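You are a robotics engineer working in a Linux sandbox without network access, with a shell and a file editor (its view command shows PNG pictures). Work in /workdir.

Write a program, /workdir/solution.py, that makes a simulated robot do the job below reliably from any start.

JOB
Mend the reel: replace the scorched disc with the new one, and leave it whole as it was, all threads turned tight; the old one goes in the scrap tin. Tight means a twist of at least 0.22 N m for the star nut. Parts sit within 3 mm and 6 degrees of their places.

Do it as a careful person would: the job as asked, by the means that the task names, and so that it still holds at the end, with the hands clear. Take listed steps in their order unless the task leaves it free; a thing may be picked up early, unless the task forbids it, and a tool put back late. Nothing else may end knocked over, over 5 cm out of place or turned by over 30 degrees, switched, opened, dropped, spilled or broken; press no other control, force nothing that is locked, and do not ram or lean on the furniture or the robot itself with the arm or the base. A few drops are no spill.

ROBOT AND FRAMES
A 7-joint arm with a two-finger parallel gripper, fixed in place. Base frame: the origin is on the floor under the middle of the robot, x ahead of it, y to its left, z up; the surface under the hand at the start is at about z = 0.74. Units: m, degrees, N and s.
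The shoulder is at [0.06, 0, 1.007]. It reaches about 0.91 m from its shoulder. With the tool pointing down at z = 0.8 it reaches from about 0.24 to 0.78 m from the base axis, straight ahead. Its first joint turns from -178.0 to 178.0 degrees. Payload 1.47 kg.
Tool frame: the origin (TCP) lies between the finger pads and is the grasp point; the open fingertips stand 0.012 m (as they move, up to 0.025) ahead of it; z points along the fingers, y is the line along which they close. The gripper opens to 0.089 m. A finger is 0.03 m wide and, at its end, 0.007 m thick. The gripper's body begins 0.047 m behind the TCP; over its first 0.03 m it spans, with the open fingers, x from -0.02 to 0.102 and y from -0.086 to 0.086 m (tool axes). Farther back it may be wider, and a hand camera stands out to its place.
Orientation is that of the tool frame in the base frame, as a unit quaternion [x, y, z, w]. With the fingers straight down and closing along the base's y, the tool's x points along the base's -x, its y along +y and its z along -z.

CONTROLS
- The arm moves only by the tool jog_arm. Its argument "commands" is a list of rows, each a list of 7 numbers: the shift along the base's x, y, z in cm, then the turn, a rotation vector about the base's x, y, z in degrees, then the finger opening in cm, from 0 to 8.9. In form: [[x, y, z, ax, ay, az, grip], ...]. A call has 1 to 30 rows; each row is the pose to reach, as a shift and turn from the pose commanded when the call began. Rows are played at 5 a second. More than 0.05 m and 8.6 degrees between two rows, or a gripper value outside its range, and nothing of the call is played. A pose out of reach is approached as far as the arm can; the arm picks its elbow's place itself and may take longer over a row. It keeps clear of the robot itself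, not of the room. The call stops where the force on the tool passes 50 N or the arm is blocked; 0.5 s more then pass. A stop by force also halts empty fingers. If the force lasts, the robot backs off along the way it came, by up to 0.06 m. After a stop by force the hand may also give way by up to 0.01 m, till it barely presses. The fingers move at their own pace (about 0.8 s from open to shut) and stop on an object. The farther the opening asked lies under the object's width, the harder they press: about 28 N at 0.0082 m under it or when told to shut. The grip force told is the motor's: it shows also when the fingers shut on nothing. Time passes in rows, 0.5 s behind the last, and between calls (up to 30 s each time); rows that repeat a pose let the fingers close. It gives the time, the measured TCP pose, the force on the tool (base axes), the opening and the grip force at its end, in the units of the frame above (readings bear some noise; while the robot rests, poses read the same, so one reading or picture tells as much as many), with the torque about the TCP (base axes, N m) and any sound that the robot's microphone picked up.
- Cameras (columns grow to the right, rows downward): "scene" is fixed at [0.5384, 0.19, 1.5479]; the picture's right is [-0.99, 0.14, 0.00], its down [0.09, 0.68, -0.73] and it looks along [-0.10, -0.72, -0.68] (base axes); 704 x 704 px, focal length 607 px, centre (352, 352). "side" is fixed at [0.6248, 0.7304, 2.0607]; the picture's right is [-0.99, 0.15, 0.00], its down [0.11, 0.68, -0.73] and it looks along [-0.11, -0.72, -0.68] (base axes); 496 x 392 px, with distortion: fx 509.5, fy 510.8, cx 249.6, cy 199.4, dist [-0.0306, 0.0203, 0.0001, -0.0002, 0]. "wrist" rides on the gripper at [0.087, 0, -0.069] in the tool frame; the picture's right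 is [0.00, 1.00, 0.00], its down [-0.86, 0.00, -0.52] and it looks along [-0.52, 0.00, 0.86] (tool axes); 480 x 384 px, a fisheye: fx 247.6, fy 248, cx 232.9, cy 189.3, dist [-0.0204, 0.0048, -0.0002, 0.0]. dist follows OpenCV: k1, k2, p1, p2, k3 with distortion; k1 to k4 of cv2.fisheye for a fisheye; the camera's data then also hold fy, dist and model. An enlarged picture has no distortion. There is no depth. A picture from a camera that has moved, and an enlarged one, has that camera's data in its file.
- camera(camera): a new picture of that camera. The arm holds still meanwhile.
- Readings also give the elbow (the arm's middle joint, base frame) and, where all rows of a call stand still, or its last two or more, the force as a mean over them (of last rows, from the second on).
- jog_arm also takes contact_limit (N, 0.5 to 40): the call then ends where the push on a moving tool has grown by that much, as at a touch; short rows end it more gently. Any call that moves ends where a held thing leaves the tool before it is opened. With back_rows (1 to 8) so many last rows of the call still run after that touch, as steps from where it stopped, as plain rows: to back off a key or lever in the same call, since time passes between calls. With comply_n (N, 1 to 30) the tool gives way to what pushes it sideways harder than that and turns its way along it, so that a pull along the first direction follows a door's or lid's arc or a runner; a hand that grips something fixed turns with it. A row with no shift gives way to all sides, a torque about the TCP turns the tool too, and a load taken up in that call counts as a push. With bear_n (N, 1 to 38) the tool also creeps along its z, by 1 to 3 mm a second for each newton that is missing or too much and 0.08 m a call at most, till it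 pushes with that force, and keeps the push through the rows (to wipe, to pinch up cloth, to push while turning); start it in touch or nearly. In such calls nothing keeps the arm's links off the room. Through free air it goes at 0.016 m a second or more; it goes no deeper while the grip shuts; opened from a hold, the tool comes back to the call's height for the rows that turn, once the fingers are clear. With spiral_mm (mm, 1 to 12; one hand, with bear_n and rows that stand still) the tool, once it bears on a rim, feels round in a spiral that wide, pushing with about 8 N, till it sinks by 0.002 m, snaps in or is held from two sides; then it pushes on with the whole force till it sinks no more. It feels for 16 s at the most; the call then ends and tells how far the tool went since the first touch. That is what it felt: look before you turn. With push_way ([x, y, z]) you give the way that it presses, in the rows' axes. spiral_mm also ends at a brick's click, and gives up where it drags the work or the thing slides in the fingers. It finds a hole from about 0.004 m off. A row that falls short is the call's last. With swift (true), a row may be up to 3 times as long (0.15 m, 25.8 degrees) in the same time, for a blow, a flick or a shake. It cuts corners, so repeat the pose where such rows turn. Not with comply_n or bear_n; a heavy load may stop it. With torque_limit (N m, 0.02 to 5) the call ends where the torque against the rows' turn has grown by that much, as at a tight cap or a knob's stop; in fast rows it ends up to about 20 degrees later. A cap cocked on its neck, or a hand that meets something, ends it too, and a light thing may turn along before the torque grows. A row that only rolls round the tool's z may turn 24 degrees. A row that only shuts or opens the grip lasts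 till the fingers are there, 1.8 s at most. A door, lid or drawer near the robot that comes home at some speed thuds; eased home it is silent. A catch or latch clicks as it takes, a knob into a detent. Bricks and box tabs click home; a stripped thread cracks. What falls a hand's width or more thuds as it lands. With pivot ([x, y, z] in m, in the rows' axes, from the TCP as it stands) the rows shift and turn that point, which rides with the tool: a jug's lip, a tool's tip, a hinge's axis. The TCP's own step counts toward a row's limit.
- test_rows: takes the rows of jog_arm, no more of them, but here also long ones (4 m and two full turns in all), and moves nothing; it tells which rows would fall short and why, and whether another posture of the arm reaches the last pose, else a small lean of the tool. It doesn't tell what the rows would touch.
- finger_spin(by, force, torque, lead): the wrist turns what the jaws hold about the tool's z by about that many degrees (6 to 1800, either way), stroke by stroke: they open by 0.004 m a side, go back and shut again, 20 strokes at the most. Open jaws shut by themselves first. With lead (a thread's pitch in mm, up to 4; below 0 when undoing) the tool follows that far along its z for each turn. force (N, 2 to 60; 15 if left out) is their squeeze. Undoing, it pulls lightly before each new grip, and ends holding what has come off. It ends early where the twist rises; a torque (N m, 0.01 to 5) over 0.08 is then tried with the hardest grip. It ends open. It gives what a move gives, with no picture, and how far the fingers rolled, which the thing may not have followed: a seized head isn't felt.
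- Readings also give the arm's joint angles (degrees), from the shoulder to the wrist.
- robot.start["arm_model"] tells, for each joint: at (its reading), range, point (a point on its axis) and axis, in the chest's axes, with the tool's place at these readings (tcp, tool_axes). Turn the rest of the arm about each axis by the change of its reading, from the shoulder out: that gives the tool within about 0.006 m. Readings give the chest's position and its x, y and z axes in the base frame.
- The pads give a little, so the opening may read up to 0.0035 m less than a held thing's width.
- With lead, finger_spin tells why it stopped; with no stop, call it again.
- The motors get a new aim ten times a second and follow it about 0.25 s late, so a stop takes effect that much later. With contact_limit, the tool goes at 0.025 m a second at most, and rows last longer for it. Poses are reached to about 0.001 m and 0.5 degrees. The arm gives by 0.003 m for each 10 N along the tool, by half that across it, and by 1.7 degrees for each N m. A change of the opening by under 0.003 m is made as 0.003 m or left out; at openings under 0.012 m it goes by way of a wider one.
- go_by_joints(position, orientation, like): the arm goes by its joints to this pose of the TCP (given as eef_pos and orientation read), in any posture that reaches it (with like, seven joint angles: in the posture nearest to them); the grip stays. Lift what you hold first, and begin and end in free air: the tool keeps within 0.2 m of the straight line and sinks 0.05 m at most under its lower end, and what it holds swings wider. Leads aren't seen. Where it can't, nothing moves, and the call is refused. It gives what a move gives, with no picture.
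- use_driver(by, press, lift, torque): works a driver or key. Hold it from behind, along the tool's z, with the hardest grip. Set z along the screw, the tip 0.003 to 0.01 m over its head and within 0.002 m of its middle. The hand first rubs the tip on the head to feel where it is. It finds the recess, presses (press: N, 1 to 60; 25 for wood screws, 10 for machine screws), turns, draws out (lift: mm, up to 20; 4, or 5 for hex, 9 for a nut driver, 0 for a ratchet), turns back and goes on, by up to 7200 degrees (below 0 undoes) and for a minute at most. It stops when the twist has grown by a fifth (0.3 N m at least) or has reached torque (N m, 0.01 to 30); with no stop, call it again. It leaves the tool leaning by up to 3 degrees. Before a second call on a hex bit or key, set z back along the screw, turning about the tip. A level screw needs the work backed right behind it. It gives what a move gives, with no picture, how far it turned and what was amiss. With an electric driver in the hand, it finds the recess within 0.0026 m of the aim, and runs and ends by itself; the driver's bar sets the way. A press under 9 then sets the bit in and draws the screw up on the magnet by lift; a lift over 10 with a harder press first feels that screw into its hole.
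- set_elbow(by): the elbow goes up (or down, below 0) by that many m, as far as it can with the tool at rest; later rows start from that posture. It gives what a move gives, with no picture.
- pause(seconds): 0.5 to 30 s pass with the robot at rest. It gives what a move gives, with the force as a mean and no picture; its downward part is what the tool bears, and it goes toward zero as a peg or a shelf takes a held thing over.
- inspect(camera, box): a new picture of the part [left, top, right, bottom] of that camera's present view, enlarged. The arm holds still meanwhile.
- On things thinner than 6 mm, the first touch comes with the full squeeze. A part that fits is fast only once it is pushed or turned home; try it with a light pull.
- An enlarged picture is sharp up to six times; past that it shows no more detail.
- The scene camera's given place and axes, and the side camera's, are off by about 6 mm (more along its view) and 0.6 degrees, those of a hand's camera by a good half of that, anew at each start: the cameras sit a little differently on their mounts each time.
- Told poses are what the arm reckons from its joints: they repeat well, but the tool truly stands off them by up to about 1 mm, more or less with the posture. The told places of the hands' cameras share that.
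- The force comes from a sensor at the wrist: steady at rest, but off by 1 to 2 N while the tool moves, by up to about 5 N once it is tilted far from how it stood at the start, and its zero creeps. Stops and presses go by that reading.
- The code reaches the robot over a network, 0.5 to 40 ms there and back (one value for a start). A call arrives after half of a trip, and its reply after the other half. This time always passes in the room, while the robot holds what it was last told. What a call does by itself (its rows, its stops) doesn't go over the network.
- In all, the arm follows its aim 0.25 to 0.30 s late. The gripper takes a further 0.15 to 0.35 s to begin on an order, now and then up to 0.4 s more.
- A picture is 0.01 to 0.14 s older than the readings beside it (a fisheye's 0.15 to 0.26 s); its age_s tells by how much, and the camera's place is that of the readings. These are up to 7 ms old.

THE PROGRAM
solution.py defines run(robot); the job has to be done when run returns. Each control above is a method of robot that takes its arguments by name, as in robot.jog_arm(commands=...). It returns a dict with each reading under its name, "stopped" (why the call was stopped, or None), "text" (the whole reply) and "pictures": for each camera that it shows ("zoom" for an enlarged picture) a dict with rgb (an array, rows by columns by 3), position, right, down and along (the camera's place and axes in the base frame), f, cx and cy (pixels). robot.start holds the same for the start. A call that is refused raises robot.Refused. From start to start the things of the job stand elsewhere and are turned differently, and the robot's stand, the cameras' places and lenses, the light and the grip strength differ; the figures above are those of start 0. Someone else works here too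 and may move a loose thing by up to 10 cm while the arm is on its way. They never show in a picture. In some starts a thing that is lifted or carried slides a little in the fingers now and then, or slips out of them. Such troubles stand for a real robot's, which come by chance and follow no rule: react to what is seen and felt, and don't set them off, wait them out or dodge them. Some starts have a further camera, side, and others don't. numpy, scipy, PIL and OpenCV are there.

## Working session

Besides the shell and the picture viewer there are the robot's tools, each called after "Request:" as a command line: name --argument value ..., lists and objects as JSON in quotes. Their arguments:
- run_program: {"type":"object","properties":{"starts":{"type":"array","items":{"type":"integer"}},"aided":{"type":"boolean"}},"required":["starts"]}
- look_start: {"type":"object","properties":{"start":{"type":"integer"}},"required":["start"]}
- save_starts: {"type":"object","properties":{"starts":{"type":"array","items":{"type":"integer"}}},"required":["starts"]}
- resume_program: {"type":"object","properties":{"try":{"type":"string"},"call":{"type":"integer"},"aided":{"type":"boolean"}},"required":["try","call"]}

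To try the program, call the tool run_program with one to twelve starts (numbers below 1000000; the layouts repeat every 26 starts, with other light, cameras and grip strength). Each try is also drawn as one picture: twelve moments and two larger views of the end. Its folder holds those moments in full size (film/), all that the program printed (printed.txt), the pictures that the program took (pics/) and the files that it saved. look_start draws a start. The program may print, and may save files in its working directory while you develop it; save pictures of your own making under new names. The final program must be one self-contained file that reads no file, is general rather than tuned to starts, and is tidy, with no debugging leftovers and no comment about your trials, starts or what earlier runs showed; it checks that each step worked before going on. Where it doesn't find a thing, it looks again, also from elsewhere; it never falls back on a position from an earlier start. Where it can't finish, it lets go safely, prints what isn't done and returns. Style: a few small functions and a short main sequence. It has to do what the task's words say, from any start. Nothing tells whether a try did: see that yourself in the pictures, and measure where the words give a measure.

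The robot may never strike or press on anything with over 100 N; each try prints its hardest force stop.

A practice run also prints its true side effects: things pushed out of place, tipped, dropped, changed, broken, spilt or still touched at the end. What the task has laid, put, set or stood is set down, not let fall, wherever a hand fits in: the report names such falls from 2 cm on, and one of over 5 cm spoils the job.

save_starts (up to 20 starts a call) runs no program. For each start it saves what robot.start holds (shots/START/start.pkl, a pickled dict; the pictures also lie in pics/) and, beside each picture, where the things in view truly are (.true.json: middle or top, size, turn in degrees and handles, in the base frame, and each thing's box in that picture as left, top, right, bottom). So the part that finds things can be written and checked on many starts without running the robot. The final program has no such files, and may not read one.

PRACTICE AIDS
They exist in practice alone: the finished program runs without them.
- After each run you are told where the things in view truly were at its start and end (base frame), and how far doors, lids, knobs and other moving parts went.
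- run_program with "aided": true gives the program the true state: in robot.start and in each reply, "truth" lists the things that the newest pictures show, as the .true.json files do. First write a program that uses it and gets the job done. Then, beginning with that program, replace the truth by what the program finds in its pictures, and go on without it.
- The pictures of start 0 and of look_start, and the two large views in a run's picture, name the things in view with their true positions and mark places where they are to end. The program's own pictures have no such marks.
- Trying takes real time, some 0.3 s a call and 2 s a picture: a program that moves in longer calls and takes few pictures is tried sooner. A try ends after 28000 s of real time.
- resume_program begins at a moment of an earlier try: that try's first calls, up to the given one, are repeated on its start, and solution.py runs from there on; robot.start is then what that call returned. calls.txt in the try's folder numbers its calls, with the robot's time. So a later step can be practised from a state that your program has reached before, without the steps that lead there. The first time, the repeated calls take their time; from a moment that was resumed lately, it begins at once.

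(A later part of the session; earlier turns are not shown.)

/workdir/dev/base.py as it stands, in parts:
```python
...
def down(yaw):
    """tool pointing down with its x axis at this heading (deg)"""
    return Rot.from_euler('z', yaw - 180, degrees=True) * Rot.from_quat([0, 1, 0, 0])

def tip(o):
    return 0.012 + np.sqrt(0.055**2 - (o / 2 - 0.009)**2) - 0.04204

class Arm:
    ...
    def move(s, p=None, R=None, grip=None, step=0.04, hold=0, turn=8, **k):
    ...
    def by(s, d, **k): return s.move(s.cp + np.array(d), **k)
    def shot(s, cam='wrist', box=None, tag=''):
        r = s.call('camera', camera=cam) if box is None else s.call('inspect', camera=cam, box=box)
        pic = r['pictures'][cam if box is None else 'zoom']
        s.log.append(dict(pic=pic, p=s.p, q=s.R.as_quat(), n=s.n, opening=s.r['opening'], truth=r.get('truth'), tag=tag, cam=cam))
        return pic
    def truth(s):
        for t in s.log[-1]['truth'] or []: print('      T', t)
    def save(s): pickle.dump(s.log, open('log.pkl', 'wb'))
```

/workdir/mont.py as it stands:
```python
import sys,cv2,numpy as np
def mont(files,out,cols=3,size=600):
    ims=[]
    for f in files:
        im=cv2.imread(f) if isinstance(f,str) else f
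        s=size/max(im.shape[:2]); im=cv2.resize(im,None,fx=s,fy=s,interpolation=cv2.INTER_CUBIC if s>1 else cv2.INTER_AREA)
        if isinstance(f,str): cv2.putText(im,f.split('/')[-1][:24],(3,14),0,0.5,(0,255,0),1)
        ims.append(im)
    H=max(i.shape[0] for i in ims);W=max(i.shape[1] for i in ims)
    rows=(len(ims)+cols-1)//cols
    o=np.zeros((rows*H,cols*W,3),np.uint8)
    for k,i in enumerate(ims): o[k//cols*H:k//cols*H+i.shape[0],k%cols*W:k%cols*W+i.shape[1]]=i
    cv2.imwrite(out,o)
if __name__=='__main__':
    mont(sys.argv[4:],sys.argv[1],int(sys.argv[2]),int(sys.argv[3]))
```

Request:
resume_program --try "006_start2" --call 16 --aided true

```text
start 2: the program ran to its end; ended at 237 s after 9 calls; force stops 0; side effects: rl nut is still touched; picture: runs/007_start2/film.png
truly, at the start (base frame, m): new disc middle [0.777, 0.052, 0.745], turned -147.0 degrees; reel spool middle [0.66, 0.2, 0.802], turned -90.0 degrees; thrust collar middle [0.66, 0.2, 0.823], turned -90.0 degrees; spring pack middle [0.66, 0.2, 0.834], turned -90.0 degrees; star nut middle [0.66, 0.2, 0.849], turned -90.0 degrees; scrap top [0.662, -0.096, 0.744], turned -85.0 degrees
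truly, at the end (base frame, m): new disc middle [0.777, 0.052, 0.745], turned -147.0 degrees; reel spool middle [0.66, 0.2, 0.802], turned -90.0 degrees; thrust collar middle [0.66, 0.2, 0.823], turned -90.0 degrees; spring pack middle [0.66, 0.2, 0.835], turned -90.0 degrees; star nut middle [0.659, 0.2, 0.862], turned -29.0 degrees; scrap top [0.662, -0.096, 0.744], turned -85.0 degrees; leaflet middle [0.978, 0.226, 0.873], turned -79.0 degrees; scrap tin middle [0.662, -0.096, 0.751], turned -85.0 degrees
'yaw': -147.0, 'tilt': 0, 'foot_top_z': [0.74, 0.75]}
      T {'name': 'reel spool', 'centre': [0.66, 0.2, 0.802], 'size': [0.11, 0.11, 0.056], 'yaw': -90.0, 'tilt': 0, 'foot_top_z': [0.774, 0.83]}
      T {'name': 'thrust collar', 'centre': [0.66, 0.2, 0.823], 'size': [0.034, 0.032, 0.01], 'yaw': -90.0, 'tilt': 0, 'foot_top_z': [0.818, 0.828]}
      T {'name': 'spring pack', 'centre': [0.66, 0.2, 0.835], 'size': [0.025, 0.024, 0.014], 'yaw': -90.0, 'tilt': 0, 'foot_top_z': [0.828, 0.841]}
      T {'name': 'star nut', 'centre': [0.66, 0.2, 0.858], 'size': [0.044, 0.039, 0.016], 'yaw': -29.0, 'tilt': 0, 'foot_top_z': [0.85, 0.866]}
      T {'name': 'scrap', 'top': [0.662, -0.096, 0.744], 'size': [0.124, 0.094], 'yaw': -85.0}
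      T {'name': 'leaflet', 'centre': [0.978, 0.226, 0.873], 'size': [0.42, 0.193, 0.265], 'yaw': -79.0, 'tilt': 0, 'foot_top_z': [0.74, 1.005]}
      T {'name': 'scrap tin', 'centre': [0.662, -0.096, 0.751], 'size': [0.13, 0.1, 0.022], 'yaw': -85.0, 'tilt': 0, 'foot_top_z': [0.74, 0.762]}
8 jog_arm {'contact_limit': 5} | yaw -30.1 t: 236.7 ; eef_pos: [0.66, 0.2, 0.8814] ; ft_force: [-0.5, 0.5, -0.4] ; mean force: [-0.23, 0.41, -0.34] ; torque: [-0.08, -0.08, -0.01] ; opening: 0.0393 ; grasp_force: 23.0 ; joint angles: [20.7, 36.3, -3.3, 80.3, 2.5, 63.6, 47.0]
     cmd [0.66   0.2    0.8816] err mm [ 0.   0.  -0.2] deg [ 0.28  0.16 -0.13]
      T {'name': 'new disc', 'centre': [0.777, 0.052, 0.745], 'size': [0.044, 0.044, 0.01], 'yaw': -147.0, 'tilt': 0, 'foot_top_z': [0.74, 0.75]}
      T {'name': 'reel spool', 'centre': [0.66, 0.2, 0.802], 'size': [0.11, 0.11, 0.056], 'yaw': -90.0, 'tilt': 0, 'foot_top_z': [0.774, 0.83]}
      T {'name': 'thrust collar', 'centre': [0.66, 0.2, 0.823], 'size': [0.034, 0.032, 0.01], 'yaw': -90.0, 'tilt': 0, 'foot_top_z': [0.818, 0.828]}
      T {'name': 'spring pack', 'centre': [0.66, 0.2, 0.835], 'size': [0.025, 0.024, 0.014], 'yaw': -90.0, 'tilt': 0, 'foot_top_z': [0.828, 0.841]}
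      T {'name': 'star nut', 'centre': [0.659, 0.2, 0.862], 'size': [0.044, 0.039, 0.016], 'yaw': -29.0, 'tilt': 0, 'foot_top_z': [0.854, 0.871]}
      T {'name': 'scrap', 'top': [0.662, -0.096, 0.744], 'size': [0.124, 0.094], 'yaw': -85.0}
      T {'name': 'leaflet', 'centre': [0.978, 0.226, 0.873], 'size': [0.42, 0.193, 0.265], 'yaw': -79.0, 'tilt': 0, 'foot_top_z': [0.74, 1.005]}
      T {'name': 'scrap tin', 'centre': [0.662, -0.096, 0.751], 'size': [0.13, 0.1, 0.022], 'yaw': -85.0, 'tilt': 0, 'foot_top_z': [0.74, 0.762]}
```

```bash
cd /workdir; cat > show.sh <<'EOF'
#!/bin/bash
# show.sh run [names to keep]
grep -v -e "T {'name': 'scrap" -e leaflet $1/printed.txt | sed -e "s/'size': \[[^]]*\], //; s/ ; joint angles: \[[^]]*\]//; s/ ; ft_force: \[[^]]*\] ; mean/ ; mean/" | cut -c1-400
EOF
chmod +x show.sh; ./show.sh runs/007_start2 | grep -v -e 'new disc' -e spool -e collar -e spring
```

```text
1 jog_arm {} | yaw -0.5 t: 226.2 ; eef_pos: [0.6604, 0.1994, 0.8758] ; ft_force: [-0.3, 0.1, 0.7] ; torque: [-0.02, -0.04, 0.0] ; opening: 0.058 ; grasp_force: 0.0
     cmd [0.66   0.2    0.8754] err mm [ 0.4 -0.6  0.4] deg [ 0.23 -0.   -0.46]
2 jog_arm {} | yaw -90.2 t: 227.8 ; eef_pos: [0.6596, 0.2007, 0.8755] ; ft_force: [-0.3, 0.5, 0.8] ; torque: [-0.07, -0.06, -0.01] ; opening: 0.058 ; grasp_force: 0.0
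     cmd [0.66   0.2    0.8754] err mm [-0.4  0.7  0.1] deg [ 0.08 -0.24 -0.16]
3 jog_arm {} | yaw -90.2 t: 229.8 ; eef_pos: [0.6605, 0.1992, 0.8755] ; mean force: [0.51, 0.15, 0.79] ; torque: [-0.05, -0.1, -0.02] ; opening: 0.0393 ; grasp_force: 22.9
     cmd [0.66   0.2    0.8754] err mm [ 0.5 -0.8  0.1] deg [ 0.16 -0.32 -0.16]
4 jog_arm {'torque_limit': 0.3} | yaw -60.0 t: 231.3 ; eef_pos: [0.6607, 0.1994, 0.8756] ; mean force: [3.36, -0.37, 0.42] ; torque: [-0.01, -0.05, -0.01] ; opening: 0.0393 ; grasp_force: 22.9
     cmd [0.66   0.2    0.8755] err mm [ 0.7 -0.6  0.1] deg [-0.06 -0.1  -0.  ]
5 jog_arm {'torque_limit': 0.3} | yaw -29.9 t: 233.1 ; eef_pos: [0.661, 0.1998, 0.8757] ; mean force: [2.91, -0.39, 0.53] ; torque: [-0.02, -0.13, -0.01] ; opening: 0.0393 ; grasp_force: 22.7
     cmd [0.66   0.2    0.8756] err mm [ 1.  -0.2  0.1] deg [ 0.22 -0.06  0.09]
6 jog_arm {} | yaw -29.9 t: 234.7 ; eef_pos: [0.661, 0.1997, 0.8772] ; mean force: [3.28, -0.37, -0.24] ; torque: [-0.01, -0.16, -0.01] ; opening: 0.0393 ; grasp_force: 22.8
     cmd [0.66   0.2    0.8776] err mm [ 1.  -0.3 -0.4] deg [ 0.22 -0.06  0.09]
      T {'name': 'star nut', 'centre': [0.66, 0.2, 0.858], 'yaw': -29.0, 'tilt': 0, 'foot_top_z': [0.85, 0.866]}
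8 jog_arm {'contact_limit': 5} | yaw -30.1 t: 236.7 ; eef_pos: [0.66, 0.2, 0.8814] ; mean force: [-0.23, 0.41, -0.34] ; torque: [-0.08, -0.08, -0.01] ; opening: 0.0393 ; grasp_force: 23.0
     cmd [0.66   0.2    0.8816] err mm [ 0.   0.  -0.2] deg [ 0.28  0.16 -0.13]
      T {'name': 'star nut', 'centre': [0.659, 0.2, 0.862], 'yaw': -29.0, 'tilt': 0, 'foot_top_z': [0.854, 0.871]}
```

```bash
cd /workdir; cat > dev/geo.py <<'EOF'
import numpy as np, cv2
def project(pic, P):
    d = np.asarray(P, float) - pic['position']
    x, y, z = d @ pic['right'], d @ pic['down'], d @ pic['along']
    z = np.maximum(z, 1e-6)
    x, y = x / z, y / z
    k = pic.get('dist')
    if pic.get('model') == 'fisheye':
        r = np.maximum(np.hypot(x, y), 1e-9); t = np.arctan(r); t2 = t * t
        s = t * (1 + t2 * (k[0] + t2 * (k[1] + t2 * (k[2] + t2 * k[3])))) / r
        x, y = x * s, y * s
    elif k is not None:
        r2 = x * x + y * y; s = 1 + r2 * (k[0] + r2 * (k[1] + r2 * k[4]))
        x, y = x * s + 2 * k[2] * x * y + k[3] * (r2 + 2 * x * x), y * s + k[2] * (r2 + 2 * y * y) + 2 * k[3] * x * y
    return np.stack([pic['cx'] + pic['f'] * x, pic['cy'] + pic.get('fy', pic['f']) * y], -1)
def plan(pic, c, z, half, res, yaw=0):
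    g = np.arange(-half, half + res / 2, res)
    U, V = np.meshgrid(g, -g); cs, sn = np.cos(np.radians(yaw)), np.sin(np.radians(yaw))
    P = np.stack([c[0] + cs * U - sn * V, c[1] + sn * U + cs * V, np.full_like(U, z)], -1)
    uv = project(pic, P).astype(np.float32) - 0.5
    return cv2.remap(pic['rgb'], uv[..., 0], uv[..., 1], cv2.INTER_LINEAR)
EOF
python3 -c "
import sys; sys.path.insert(0,'dev')
from geo import *; from mont import mont
import pickle,json
for cam in ('scene','side'):
  ims=[]
  for i in range(26):
    s=pickle.load(open(f'shots/{i}/start.pkl','rb'))
    t={x['name']:x for x in json.load(open(f'shots/{i}/pics/000_scene.true.json'))['things']}
    c=t['reel spool']['centre']
    im=plan(s['pictures'][cam],c,0.74,0.6,0.004,t['reel spool']['yaw'])[...,::-1].copy()
    for k in range(0,301,25): cv2.line(im,(k,295),(k,300),(0,0,0)); cv2.line(im,(0,k),(5,k),(0,0,0))
    cv2.putText(im,str(i),(3,14),0,0.5,(0,255,0),1); ims.append(im)
  mont(ims,f'pics/{cam}.png',6,301)
"
```

```text
(no output)
```

View /workdir/pics/scene.png

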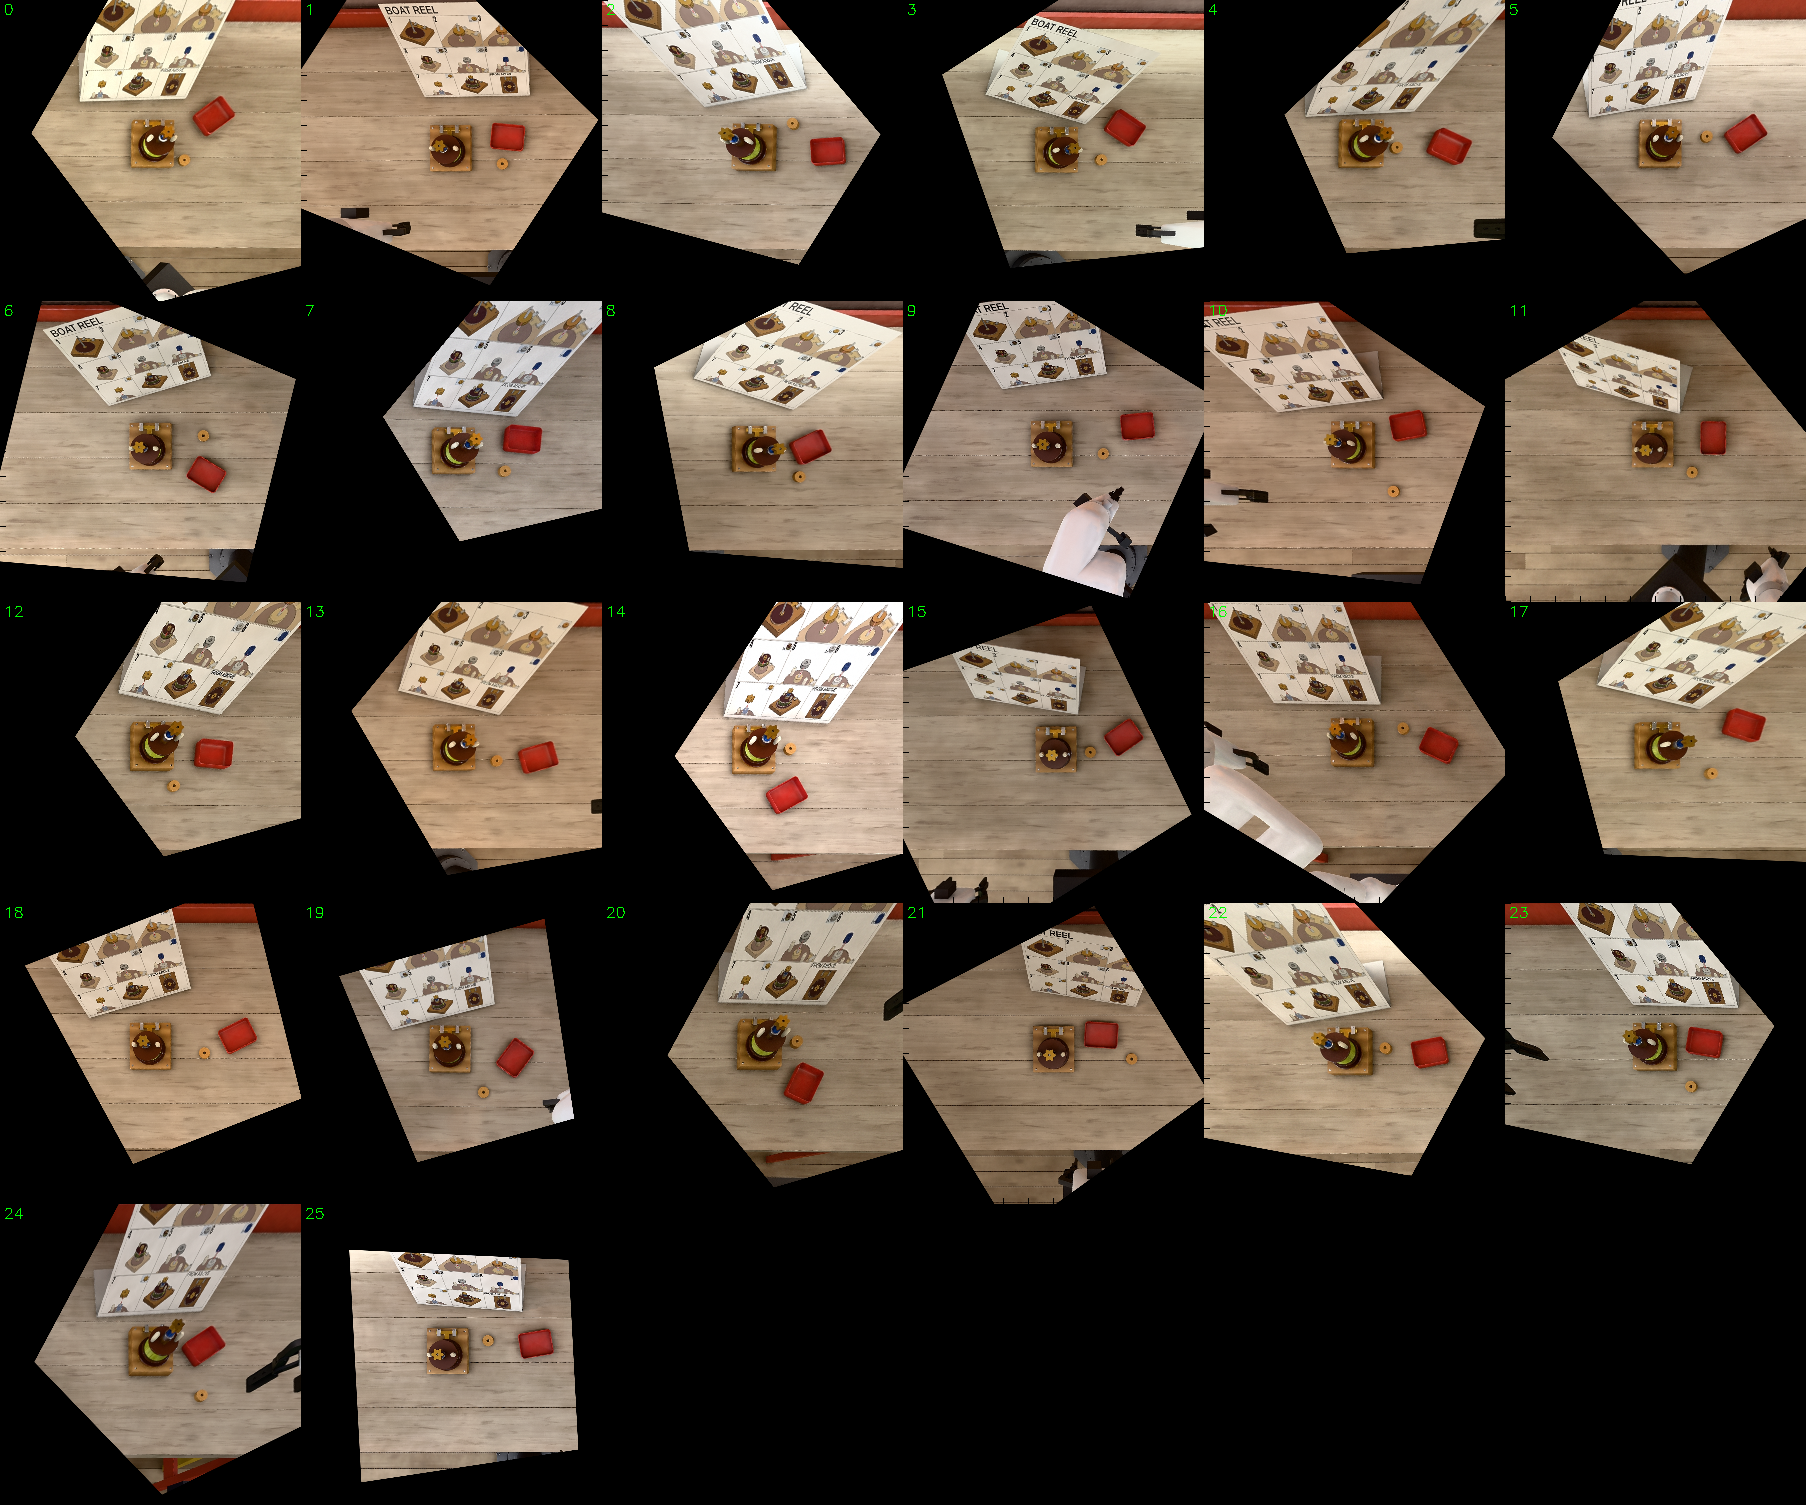

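```bash
cd /workdir; tail -2 runs/007_start2/calls.txt; cat > dev/e5.py <<'EOF'
def Rz(d): return Rot.from_euler('z', d, degrees=True)
BOX=[170,190,300,320]
def run(robot):
    a = Arm(robot); a.grip = 0.03
    c = np.array([0.66, 0.2]); R = down(-90)
    def put(xy, ztip, w):
        a.move([*a.cp[:2], 0.92], step=0.01)
        a.shot(box=BOX, tag='held'); 
        a.move([*xy, 0.92], R)
        a.move([*xy, ztip + tip(w) + 0.008])
        a.by([0,0,-0.02], step=0.002, contact_limit=2.5)
        a.move(grip=w + 0.02); a.shot(box=BOX, tag='put'); a.truth()
        a.by([0,0,0.04], step=0.02); a.shot(box=[160,140,310,290], tag='above')
        a.move([*xy, 0.92])
        a.move([*c, 0.92]); a.shot(box=[150,110,320,280], tag='reel'); a.shot('scene', [295,315,395,415])
    def take(ztip, w):
        a.move([*c, 0.90], grip=w + 0.014)
        a.move([*c, ztip + tip(w)], step=0.01, contact_limit=4)
        a.move(grip=w - 0.009, hold=2)
        a.shot(box=BOX, tag='grip')
    put([0.50, 0.10], 0.742, 0.039)
    take(0.8305, 0.025); put([0.50, 0.18], 0.7425, 0.025)
    take(0.8195, 0.034); put([0.50, 0.26], 0.7415, 0.034)
    take(0.8075, 0.032); put([0.50, 0.38], 0.7735, 0.032)
    a.truth()
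    a.save()
EOF
cat dev/base.py dev/e5.py > solution.py
```

```text
24 236.7 s jog_arm
25 236.7 s inspect
```

Request:
resume_program --try "007_start2" --call 25 --aided true

```text
start 2: the program ran to its end; ended at 306 s after 64 calls; force stops 0; side effects: none; picture: runs/008_start2/film.png
truly, at the start (base frame, m): new disc middle [0.777, 0.052, 0.745], turned -147.0 degrees; reel spool middle [0.66, 0.2, 0.802], turned -90.0 degrees; thrust collar middle [0.66, 0.2, 0.823], turned -90.0 degrees; spring pack middle [0.66, 0.2, 0.834], turned -90.0 degrees; star nut middle [0.66, 0.2, 0.849], turned -90.0 degrees; scrap top [0.662, -0.096, 0.744], turned -85.0 degrees
truly, at the end (base frame, m): brass ratchet middle [0.66, 0.2, 0.776], turned -90.0 degrees; new disc middle [0.777, 0.052, 0.745], turned -147.0 degrees; reel spool middle [0.5, 0.38, 0.768], turned -90.0 degrees; thrust collar middle [0.5, 0.259, 0.745], turned -90.0 degrees; spring pack middle [0.5, 0.18, 0.747], turned -90.0 degrees; star nut middle [0.499, 0.099, 0.748], turned -90.0 degrees; scorched disc middle [0.66, 0.2, 0.786], turned -90.0 degrees; scrap top [0.662, -0.096, 0.744], turned -85.0 degrees; leaflet middle [0.978, 0.226, 0.873], turned -79.0 degrees; scrap tin middle [0.662, -0.096, 0.751], turned -85.0 degrees
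ize': [0.044, 0.039, 0.016], 'yaw': -90.0, 'tilt': 0, 'foot_top_z': [0.74, 0.756]}
      T {'name': 'scrap', 'top': [0.662, -0.096, 0.744], 'size': [0.124, 0.094], 'yaw': -85.0}
59 jog_arm {} | yaw -89.7 t: 302.3 ; eef_pos: [0.5002, 0.3799, 0.8386] ; ft_force: [-0.4, 0.3, 0.2] ; torque: [-0.06, -0.06, -0.01] ; opening: 0.0515 ; grasp_force: 0.1 ; joint angles: [44.2, 29.4, -3.8, 98.8, 2.0, 52.0, 129.3]
     cmd [0.5    0.38   0.8383] err mm [ 0.2 -0.1  0.3] deg [-0.41 -0.08  0.32]
61 jog_arm {} | yaw -89.8 t: 303.5 ; eef_pos: [0.4999, 0.38, 0.9198] ; ft_force: [0.1, 0.1, 0.5] ; torque: [-0.03, 0.01, -0.01] ; opening: 0.0515 ; grasp_force: 0.1 ; joint angles: [44.4, 23.8, -4.1, 93.4, 1.6, 63.2, 129.6]
     cmd [0.5  0.38 0.92] err mm [-0.1  0.  -0.2] deg [-0.41 -0.08  0.16]
62 jog_arm {} | yaw -89.6 t: 305.5 ; eef_pos: [0.6596, 0.201, 0.9207] ; ft_force: [-0.4, 0.1, 0.4] ; torque: [-0.01, -0.07, 0.0] ; opening: 0.0515 ; grasp_force: 0.1 ; joint angles: [25.0, 34.9, -9.1, 76.4, 5.3, 69.3, 105.3]
     cmd [0.66 0.2  0.92] err mm [-0.4  1.   0.7] deg [-0.24  0.08  0.4 ]
      T {'name': 'brass ratchet', 'centre': [0.66, 0.2, 0.776], 'size': [0.051, 0.051, 0.009], 'yaw': -90.0, 'tilt': 0, 'foot_top_z': [0.772, 0.781]}
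      T {'name': 'new disc', 'centre': [0.777, 0.052, 0.745], 'size': [0.044, 0.044, 0.01], 'yaw': -147.0, 'tilt': 0, 'foot_top_z': [0.74, 0.75]}
      T {'name': 'reel spool', 'centre': [0.5, 0.38, 0.768], 'size': [0.11, 0.11, 0.056], 'yaw': -90.0, 'tilt': 0, 'foot_top_z': [0.74, 0.796]}
      T {'name': 'thrust collar', 'centre': [0.5, 0.259, 0.745], 'size': [0.034, 0.032, 0.01], 'yaw': -90.0, 'tilt': 0, 'foot_top_z': [0.74, 0.75]}
      T {'name': 'spring pack', 'centre': [0.5, 0.18, 0.747], 'size': [0.025, 0.024, 0.014], 'yaw': -90.0, 'tilt': 0, 'foot_top_z': [0.74, 0.753]}
      T {'name': 'star nut', 'centre': [0.499, 0.099, 0.748], 'size': [0.044, 0.039, 0.016], 'yaw': -90.0, 'tilt': 0, 'foot_top_z': [0.74, 0.756]}
      T {'name': 'scorched disc', 'centre': [0.66, 0.2, 0.786], 'size': [0.044, 0.044, 0.01], 'yaw': -90.0, 'tilt': 0, 'foot_top_z': [0.781, 0.791]}
      T {'name': 'scrap', 'top': [0.662, -0.096, 0.744], 'size': [0.124, 0.094], 'yaw': -85.0}
      T {'name': 'leaflet', 'centre': [0.978, 0.226, 0.873], 'size': [0.42, 0.193, 0.265], 'yaw': -79.0, 'tilt': 0, 'foot_top_z': [0.74, 1.005]}
      T {'name': 'scrap tin', 'centre': [0.662, -0.096, 0.751], 'size': [0.13, 0.1, 0.022], 'yaw': -85.0, 'tilt': 0, 'foot_top_z': [0.74, 0.762]}
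```

```bash
cd /workdir; R=runs/008_start2; ./show.sh $R | grep -v -e "T {" -e "cmd \[" | cut -c1-260; python3 mont.py pics/a.png 5 380 $(ls $R/pics/*zoom.png | tail -n +2)
```

```text
1 jog_arm {} | yaw -30.1 t: 238.0 ; eef_pos: [0.6598, 0.1999, 0.9206] ; ft_force: [-0.4, 0.2, -0.2] ; torque: [-0.03, -0.07, -0.02] ; opening: 0.0393 ; grasp_force: 22.5
3 jog_arm {} | yaw -89.7 t: 240.2 ; eef_pos: [0.4999, 0.1003, 0.92] ; ft_force: [0.1, 0.2, 0.1] ; torque: [-0.04, 0.01, -0.01] ; opening: 0.0387 ; grasp_force: 22.1
4 jog_arm {} | yaw -89.7 t: 241.6 ; eef_pos: [0.5001, 0.0994, 0.7747] ; ft_force: [-0.2, -0.1, -0.1] ; torque: [0.0, -0.05, -0.01] ; opening: 0.0387 ; grasp_force: 22.4
5 jog_arm {'contact_limit': 2.5} | yaw -89.7 t: 243.5 ; eef_pos: [0.5006, 0.1005, 0.7664] ; ft_force: [-0.5, -0.1, 0.9] ; torque: [0.0, -0.05, -0.01] ; opening: 0.0387 ; grasp_force: 22.9 ; stopped in row 7: the force on the tool changed by as much as was aske
   STOPPED stopped in row 7: the force on the tool changed by as much as was asked; the commanded pose now lies on the row's line, as far along as the tool got
6 jog_arm {} | yaw -89.7 t: 244.9 ; eef_pos: [0.5003, 0.1, 0.7664] ; mean force: [-0.17, 0.17, 0.65] ; torque: [-0.02, -0.03, -0.01] ; opening: 0.0592 ; grasp_force: 0.1
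8 jog_arm {} | yaw -89.7 t: 246.1 ; eef_pos: [0.4998, 0.1, 0.8068] ; ft_force: [-0.3, 0.6, 0.7] ; torque: [-0.1, -0.04, -0.01] ; opening: 0.0592 ; grasp_force: 0.0
10 jog_arm {} | yaw -89.7 t: 247.3 ; eef_pos: [0.4991, 0.0999, 0.9197] ; ft_force: [-0.3, -0.2, 0.2] ; torque: [0.04, -0.05, -0.02] ; opening: 0.0592 ; grasp_force: 0.2
11 jog_arm {} | yaw -89.7 t: 248.8 ; eef_pos: [0.6598, 0.2002, 0.9204] ; ft_force: [-0.4, -0.1, 0.6] ; torque: [0.01, -0.08, 0.0] ; opening: 0.0592 ; grasp_force: 0.1
14 jog_arm {} | yaw -89.7 t: 250.2 ; eef_pos: [0.6597, 0.1995, 0.9] ; ft_force: [-0.3, 0.0, 0.4] ; torque: [-0.01, -0.05, -0.01] ; opening: 0.0393 ; grasp_force: 0.1
15 jog_arm {'contact_limit': 4} | yaw -89.7 t: 252.6 ; eef_pos: [0.66, 0.2001, 0.8549] ; ft_force: [-0.1, 0.3, 0.2] ; torque: [-0.05, -0.02, -0.01] ; opening: 0.0393 ; grasp_force: 0.0
16 jog_arm {} | yaw -89.7 t: 254.9 ; eef_pos: [0.6602, 0.2001, 0.8551] ; mean force: [-0.09, 0.23, 0.41] ; torque: [-0.02, -0.03, 0.0] ; opening: 0.0235 ; grasp_force: 27.4
18 jog_arm {} | yaw -89.8 t: 256.9 ; eef_pos: [0.6596, 0.2, 0.9204] ; ft_force: [-0.2, 0.4, 0.3] ; torque: [-0.07, -0.03, -0.01] ; opening: 0.0235 ; grasp_force: 27.5
20 jog_arm {} | yaw -89.7 t: 258.6 ; eef_pos: [0.4996, 0.1798, 0.9197] ; ft_force: [-0.1, 0.4, 0.3] ; torque: [-0.08, -0.03, -0.01] ; opening: 0.0235 ; grasp_force: 27.2
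21 jog_arm {} | yaw -89.7 t: 260.0 ; eef_pos: [0.5001, 0.1795, 0.7748] ; ft_force: [0.1, 0.1, 0.2] ; torque: [-0.02, 0.0, -0.01] ; opening: 0.0235 ; grasp_force: 27.3
22 jog_arm {'contact_limit': 2.5} | yaw -89.7 t: 261.8 ; eef_pos: [0.5007, 0.1801, 0.7674] ; ft_force: [-0.4, 0.2, 0.3] ; torque: [-0.05, -0.05, 0.0] ; opening: 0.0235 ; grasp_force: 27.4 ; stopped in row 7: the force on the tool changed by as much as was aske
   STOPPED stopped in row 7: the force on the tool changed by as much as was asked; the commanded pose now lies on the row's line, as far along as the tool got
23 jog_arm {} | yaw -89.7 t: 263.0 ; eef_pos: [0.5006, 0.1801, 0.7674] ; mean force: [-0.24, 0.11, 0.1] ; torque: [-0.02, -0.04, 0.0] ; opening: 0.0452 ; grasp_force: 0.0
25 jog_arm {} | yaw -89.7 t: 264.2 ; eef_pos: [0.5003, 0.18, 0.8075] ; ft_force: [-0.1, 0.2, 0.4] ; torque: [-0.04, -0.03, -0.02] ; opening: 0.0452 ; grasp_force: 0.0
27 jog_arm {} | yaw -89.7 t: 265.4 ; eef_pos: [0.4996, 0.1799, 0.919] ; ft_force: [-0.3, 0.2, 0.4] ; torque: [-0.04, -0.04, 0.0] ; opening: 0.0452 ; grasp_force: 0.0
28 jog_arm {} | yaw -89.7 t: 267.0 ; eef_pos: [0.6602, 0.2001, 0.9197] ; ft_force: [-0.3, 0.3, 0.5] ; torque: [-0.06, -0.05, -0.01] ; opening: 0.0452 ; grasp_force: 0.0
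31 jog_arm {} | yaw -89.7 t: 268.4 ; eef_pos: [0.6598, 0.2004, 0.9] ; ft_force: [0.0, 0.2, 0.6] ; torque: [-0.04, 0.0, 0.0] ; opening: 0.048 ; grasp_force: 0.1
32 jog_arm {'contact_limit': 4} | yaw -89.7 t: 271.2 ; eef_pos: [0.66, 0.1998, 0.8433] ; ft_force: [-0.1, 0.1, 0.5] ; torque: [-0.02, -0.01, 0.0] ; opening: 0.048 ; grasp_force: 0.0
33 jog_arm {} | yaw -89.7 t: 273.3 ; eef_pos: [0.6601, 0.1997, 0.8435] ; mean force: [0.13, 0.04, 0.76] ; torque: [-0.01, -0.01, -0.01] ; opening: 0.0325 ; grasp_force: 27.7
35 jog_arm {} | yaw -89.8 t: 275.5 ; eef_pos: [0.6601, 0.1998, 0.9198] ; ft_force: [-0.3, 0.3, -0.4] ; torque: [-0.05, -0.06, -0.01] ; opening: 0.0325 ; grasp_force: 27.1
37 jog_arm {} | yaw -89.8 t: 277.1 ; eef_pos: [0.4998, 0.2595, 0.9199] ; ft_force: [0.1, 0.4, -0.6] ; torque: [-0.09, 0.01, -0.01] ; opening: 0.0325 ; grasp_force: 27.7
38 jog_arm {} | yaw -89.7 t: 278.5 ; eef_pos: [0.5009, 0.2602, 0.7741] ; ft_force: [0.3, 0.5, 0.3] ; torque: [-0.07, 0.01, -0.01] ; opening: 0.0325 ; grasp_force: 27.5
39 jog_arm {'contact_limit': 2.5} | yaw -89.7 t: 280.4 ; eef_pos: [0.5005, 0.2598, 0.7656] ; ft_force: [-0.3, 0.4, 0.5] ; torque: [-0.02, -0.06, 0.0] ; opening: 0.0325 ; grasp_force: 27.4 ; stopped in row 7: the force on the tool changed by as much as was aske
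   STOPPED stopped in row 7: the force on the tool changed by as much as was asked; the commanded pose now lies on the row's line, as far along as the tool got
40 jog_arm {} | yaw -89.7 t: 281.8 ; eef_pos: [0.5006, 0.2598, 0.7656] ; mean force: [-0.39, 0.19, 0.53] ; torque: [-0.04, -0.06, 0.0] ; opening: 0.0535 ; grasp_force: 0.1
42 jog_arm {} | yaw -89.7 t: 283.1 ; eef_pos: [0.5001, 0.26, 0.8055] ; ft_force: [0.0, 0.3, 0.6] ; torque: [-0.06, -0.02, -0.01] ; opening: 0.0535 ; grasp_force: 0.1
44 jog_arm {} | yaw -89.7 t: 284.3 ; eef_pos: [0.4993, 0.2601, 0.9199] ; ft_force: [-0.3, -0.4, 0.4] ; torque: [0.05, -0.06, -0.01] ; opening: 0.0535 ; grasp_force: 0.2
45 jog_arm {} | yaw -89.7 t: 285.9 ; eef_pos: [0.6602, 0.1996, 0.9197] ; ft_force: [-0.1, 0.3, 0.5] ; torque: [-0.06, -0.01, 0.0] ; opening: 0.0535 ; grasp_force: 0.1
48 jog_arm {} | yaw -89.8 t: 287.2 ; eef_pos: [0.6596, 0.1998, 0.8998] ; ft_force: [-0.2, 0.3, 0.5] ; torque: [-0.04, -0.03, 0.0] ; opening: 0.0455 ; grasp_force: 0.0
49 jog_arm {'contact_limit': 4} | yaw -89.8 t: 290.5 ; eef_pos: [0.6599, 0.2003, 0.8318] ; ft_force: [-0.4, 0.4, 0.2] ; torque: [-0.07, -0.08, 0.0] ; opening: 0.0455 ; grasp_force: 0.0
50 jog_arm {} | yaw -89.8 t: 292.1 ; eef_pos: [0.6601, 0.2003, 0.8318] ; mean force: [-0.02, 0.26, 0.22] ; torque: [-0.04, -0.08, -0.01] ; opening: 0.032 ; grasp_force: 25.0
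52 jog_arm {} | yaw -89.8 t: 294.5 ; eef_pos: [0.6601, 0.2001, 0.9207] ; ft_force: [-0.2, 0.1, -1.7] ; torque: [-0.03, -0.03, -0.01] ; opening: 0.032 ; grasp_force: 24.3
54 jog_arm {} | yaw -89.7 t: 296.6 ; eef_pos: [0.4998, 0.3802, 0.9195] ; ft_force: [-0.6, 0.0, -1.5] ; torque: [-0.01, -0.08, 0.0] ; opening: 0.032 ; grasp_force: 24.4
55 jog_arm {} | yaw -89.8 t: 298.0 ; eef_pos: [0.5001, 0.3801, 0.8058] ; ft_force: [-0.5, 0.3, -1.4] ; torque: [-0.05, -0.07, 0.0] ; opening: 0.032 ; grasp_force: 25.0
56 jog_arm {'contact_limit': 2.5} | yaw -89.8 t: 299.8 ; eef_pos: [0.5004, 0.38, 0.7983] ; ft_force: [-0.4, 0.2, -1.5] ; torque: [-0.05, -0.06, -0.01] ; opening: 0.032 ; grasp_force: 24.4 ; stopped in row 6: the force on the tool changed by as much as was aske
   STOPPED stopped in row 6: the force on the tool changed by as much as was asked; the commanded pose now lies on the row's line, as far along as the tool got
57 jog_arm {} | yaw -89.7 t: 301.1 ; eef_pos: [0.5005, 0.38, 0.7984] ; mean force: [0.0, -0.07, -0.24] ; torque: [0.0, 0.03, -0.01] ; opening: 0.0515 ; grasp_force: 0.1
59 jog_arm {} | yaw -89.7 t: 302.3 ; eef_pos: [0.5002, 0.3799, 0.8386] ; ft_force: [-0.4, 0.3, 0.2] ; torque: [-0.06, -0.06, -0.01] ; opening: 0.0515 ; grasp_force: 0.1
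61 jog_arm {} | yaw -89.8 t: 303.5 ; eef_pos: [0.4999, 0.38, 0.9198] ; ft_force: [0.1, 0.1, 0.5] ; torque: [-0.03, 0.01, -0.01] ; opening: 0.0515 ; grasp_force: 0.1
62 jog_arm {} | yaw -89.6 t: 305.5 ; eef_pos: [0.6596, 0.201, 0.9207] ; ft_force: [-0.4, 0.1, 0.4] ; torque: [-0.01, -0.07, 0.0] ; opening: 0.0515 ; grasp_force: 0.1
```

View /workdir/pics/a.png

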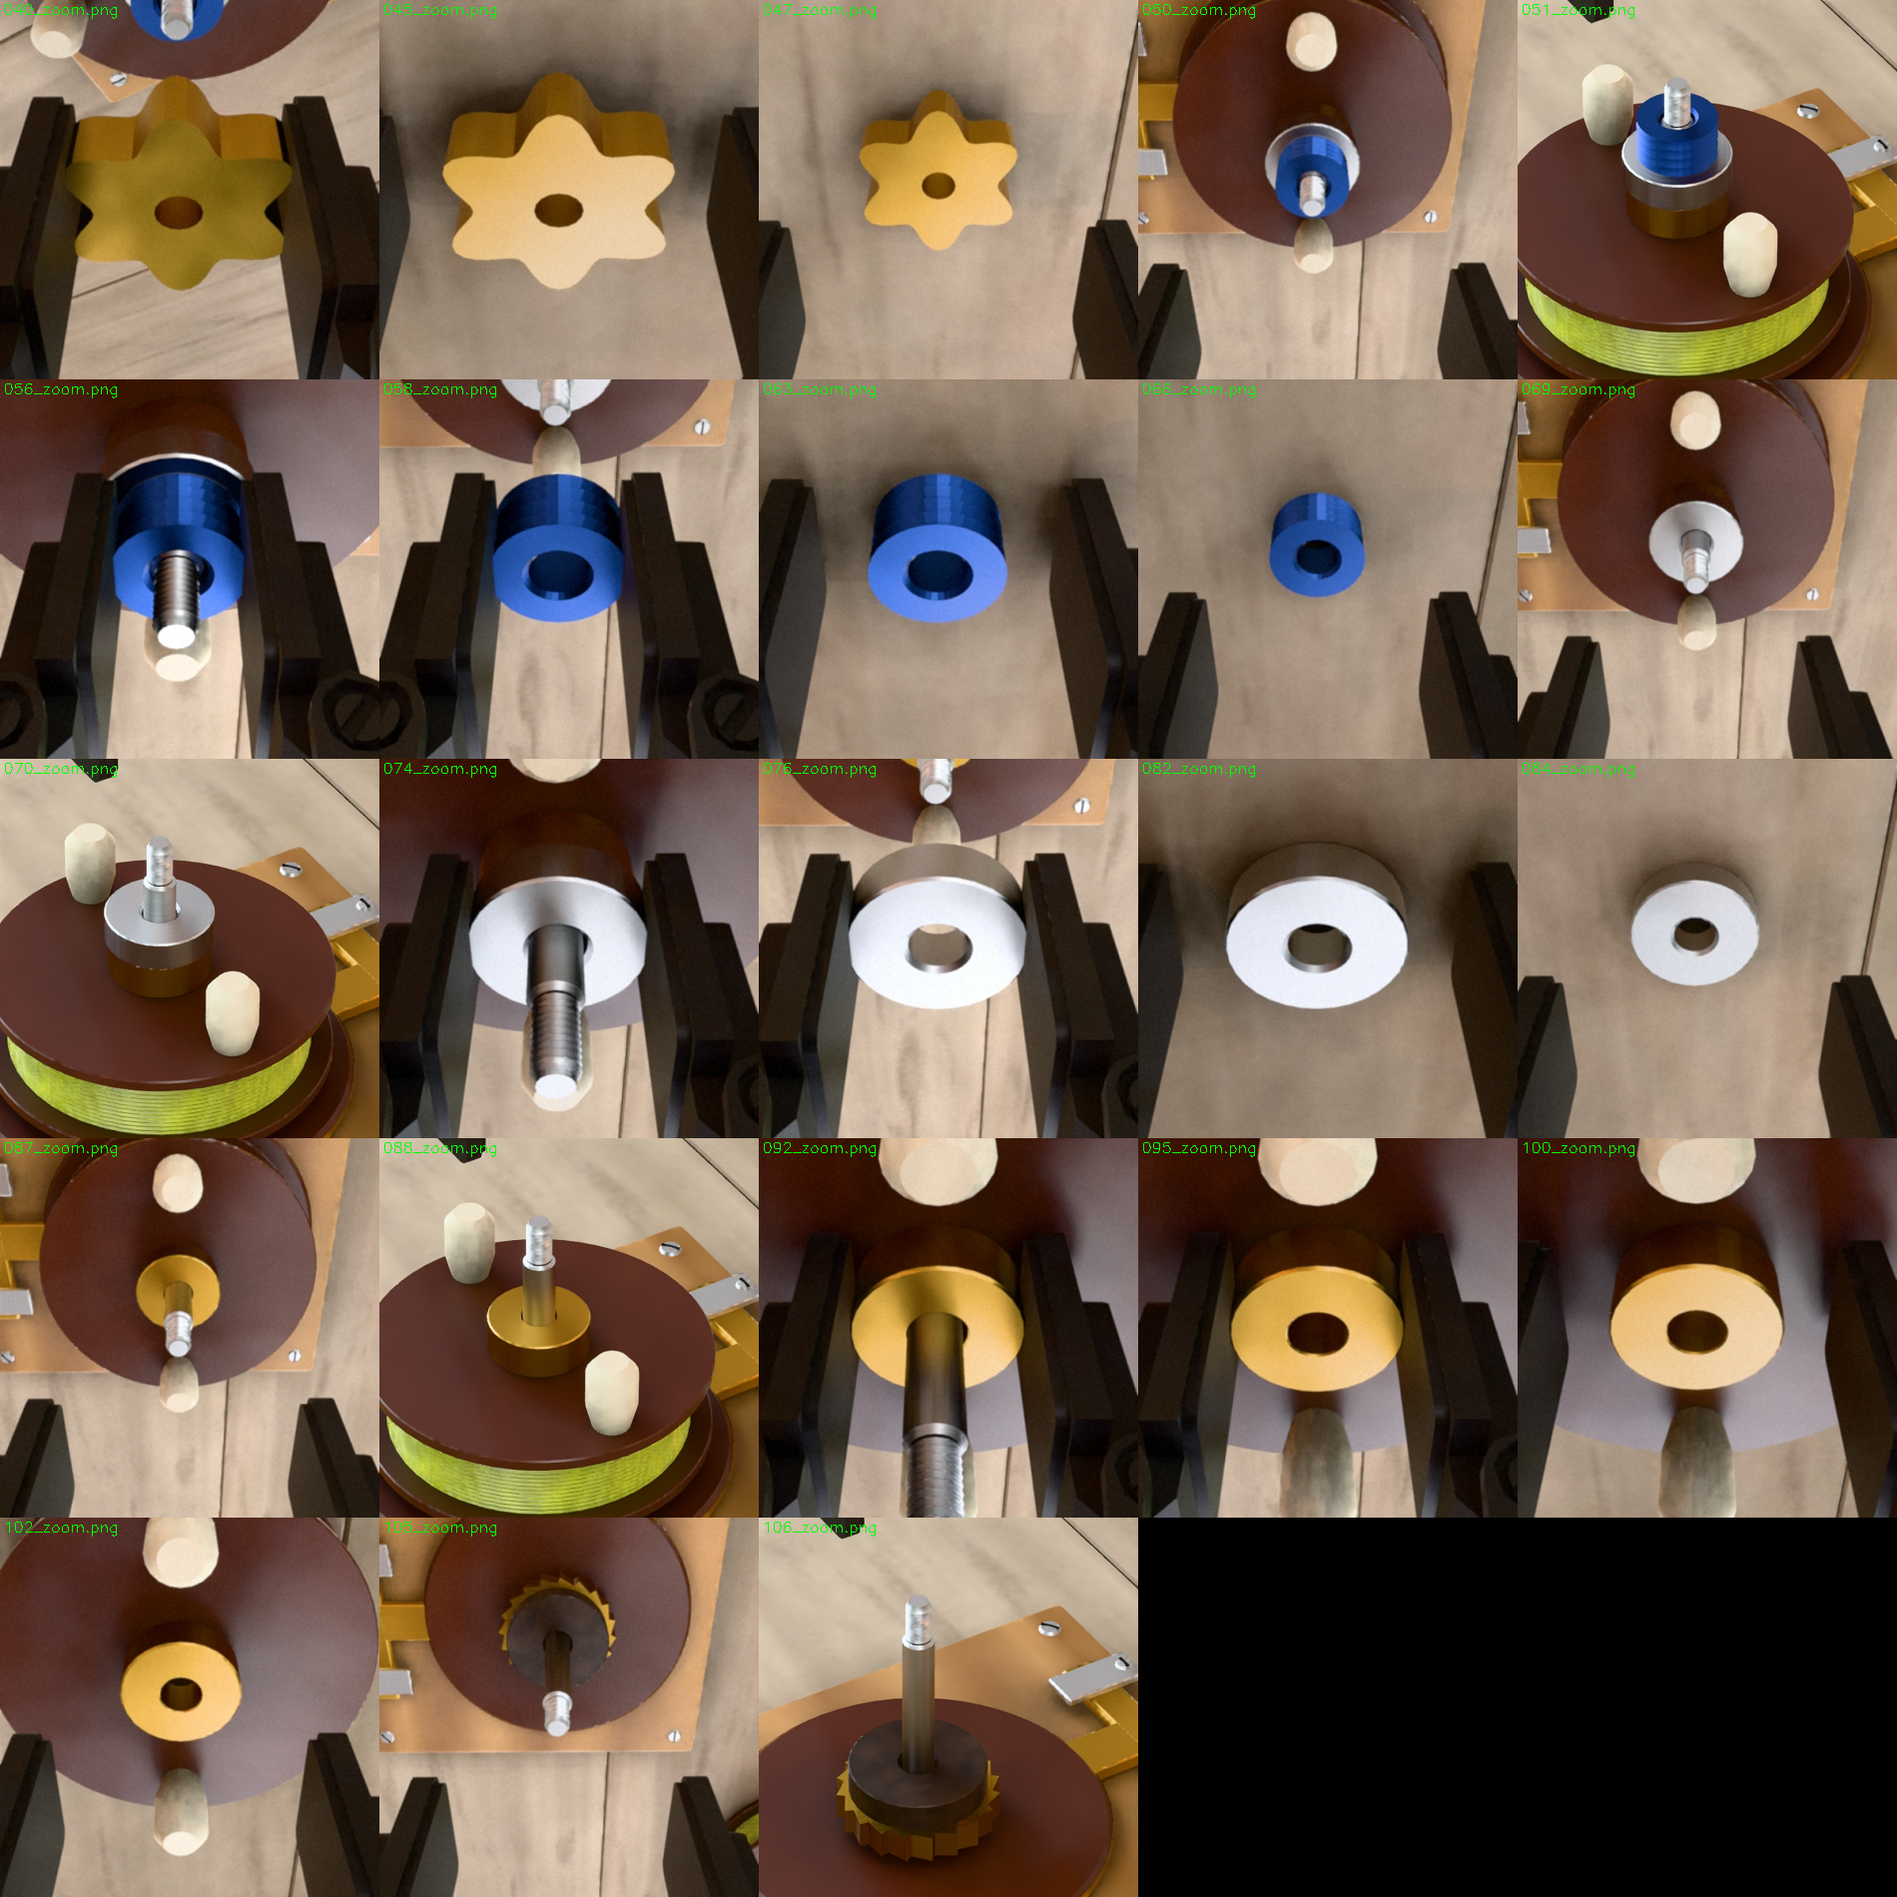

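```bash
cd /workdir; tail -1 runs/008_start2/calls.txt; cat > dev/e6.py <<'EOF'
def Rz(d): return Rot.from_euler('z', d, degrees=True)
BOX=[170,190,300,320]
def run(robot):
    a = Arm(robot); a.grip = 0.06
    c = np.array([0.66, 0.2]); R = down(-90)
    def take(xy, ztip, w, R=R):
        a.move([*a.cp[:2], 0.90], grip=w + 0.014)
        a.move([*xy, 0.90], R)
        a.move([*xy, ztip + tip(w) + 0.04]); a.shot(box=[160,140,310,290], tag='above')
        a.move([*xy, ztip + tip(w)], step=0.004, contact_limit=4)
        a.move(grip=w - 0.009, hold=2)
        a.shot(box=BOX, tag='grip')
        a.move([*xy, 0.91], step=0.01); a.shot(box=BOX, tag='held'); a.truth()
    def fit(ztip, w):
        a.move([*c, 0.92], R)
        a.move([*c, ztip + tip(w) - 0.004], step=0.004, contact_limit=4)
        a.move(grip=w + 0.014); a.shot(box=BOX, tag='fitted'); a.truth()
        a.move([*c, 0.92], R, step=0.02);  a.shot(box=[150,110,320,280], tag='reel')
    take(c, 0.7825, 0.044)
    a.move([0.662, -0.096, 0.90]); a.move([0.662, -0.096, 0.79]); a.by([0,0,-0.03], step=0.002, contact_limit=3)
    a.move(grip=0.054);  a.shot(box=BOX, tag='tin'); a.truth()
    take([0.777, 0.052], 0.7425, 0.044); fit(0.7825, 0.044)
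    take([0.5, 0.38], 0.7745, 0.032); fit(0.8085, 0.032)
    take([0.5, 0.2595], 0.7425, 0.034); fit(0.8205, 0.034)
    take([0.5, 0.18], 0.743, 0.025); fit(0.831, 0.025)
    take([0.4995, 0.0995], 0.7425, 0.039)
    a.move([*c, 0.895], R)
    a.save()
EOF
cat dev/base.py dev/e6.py > solution.py
```

```text
89 305.5 s inspect
```

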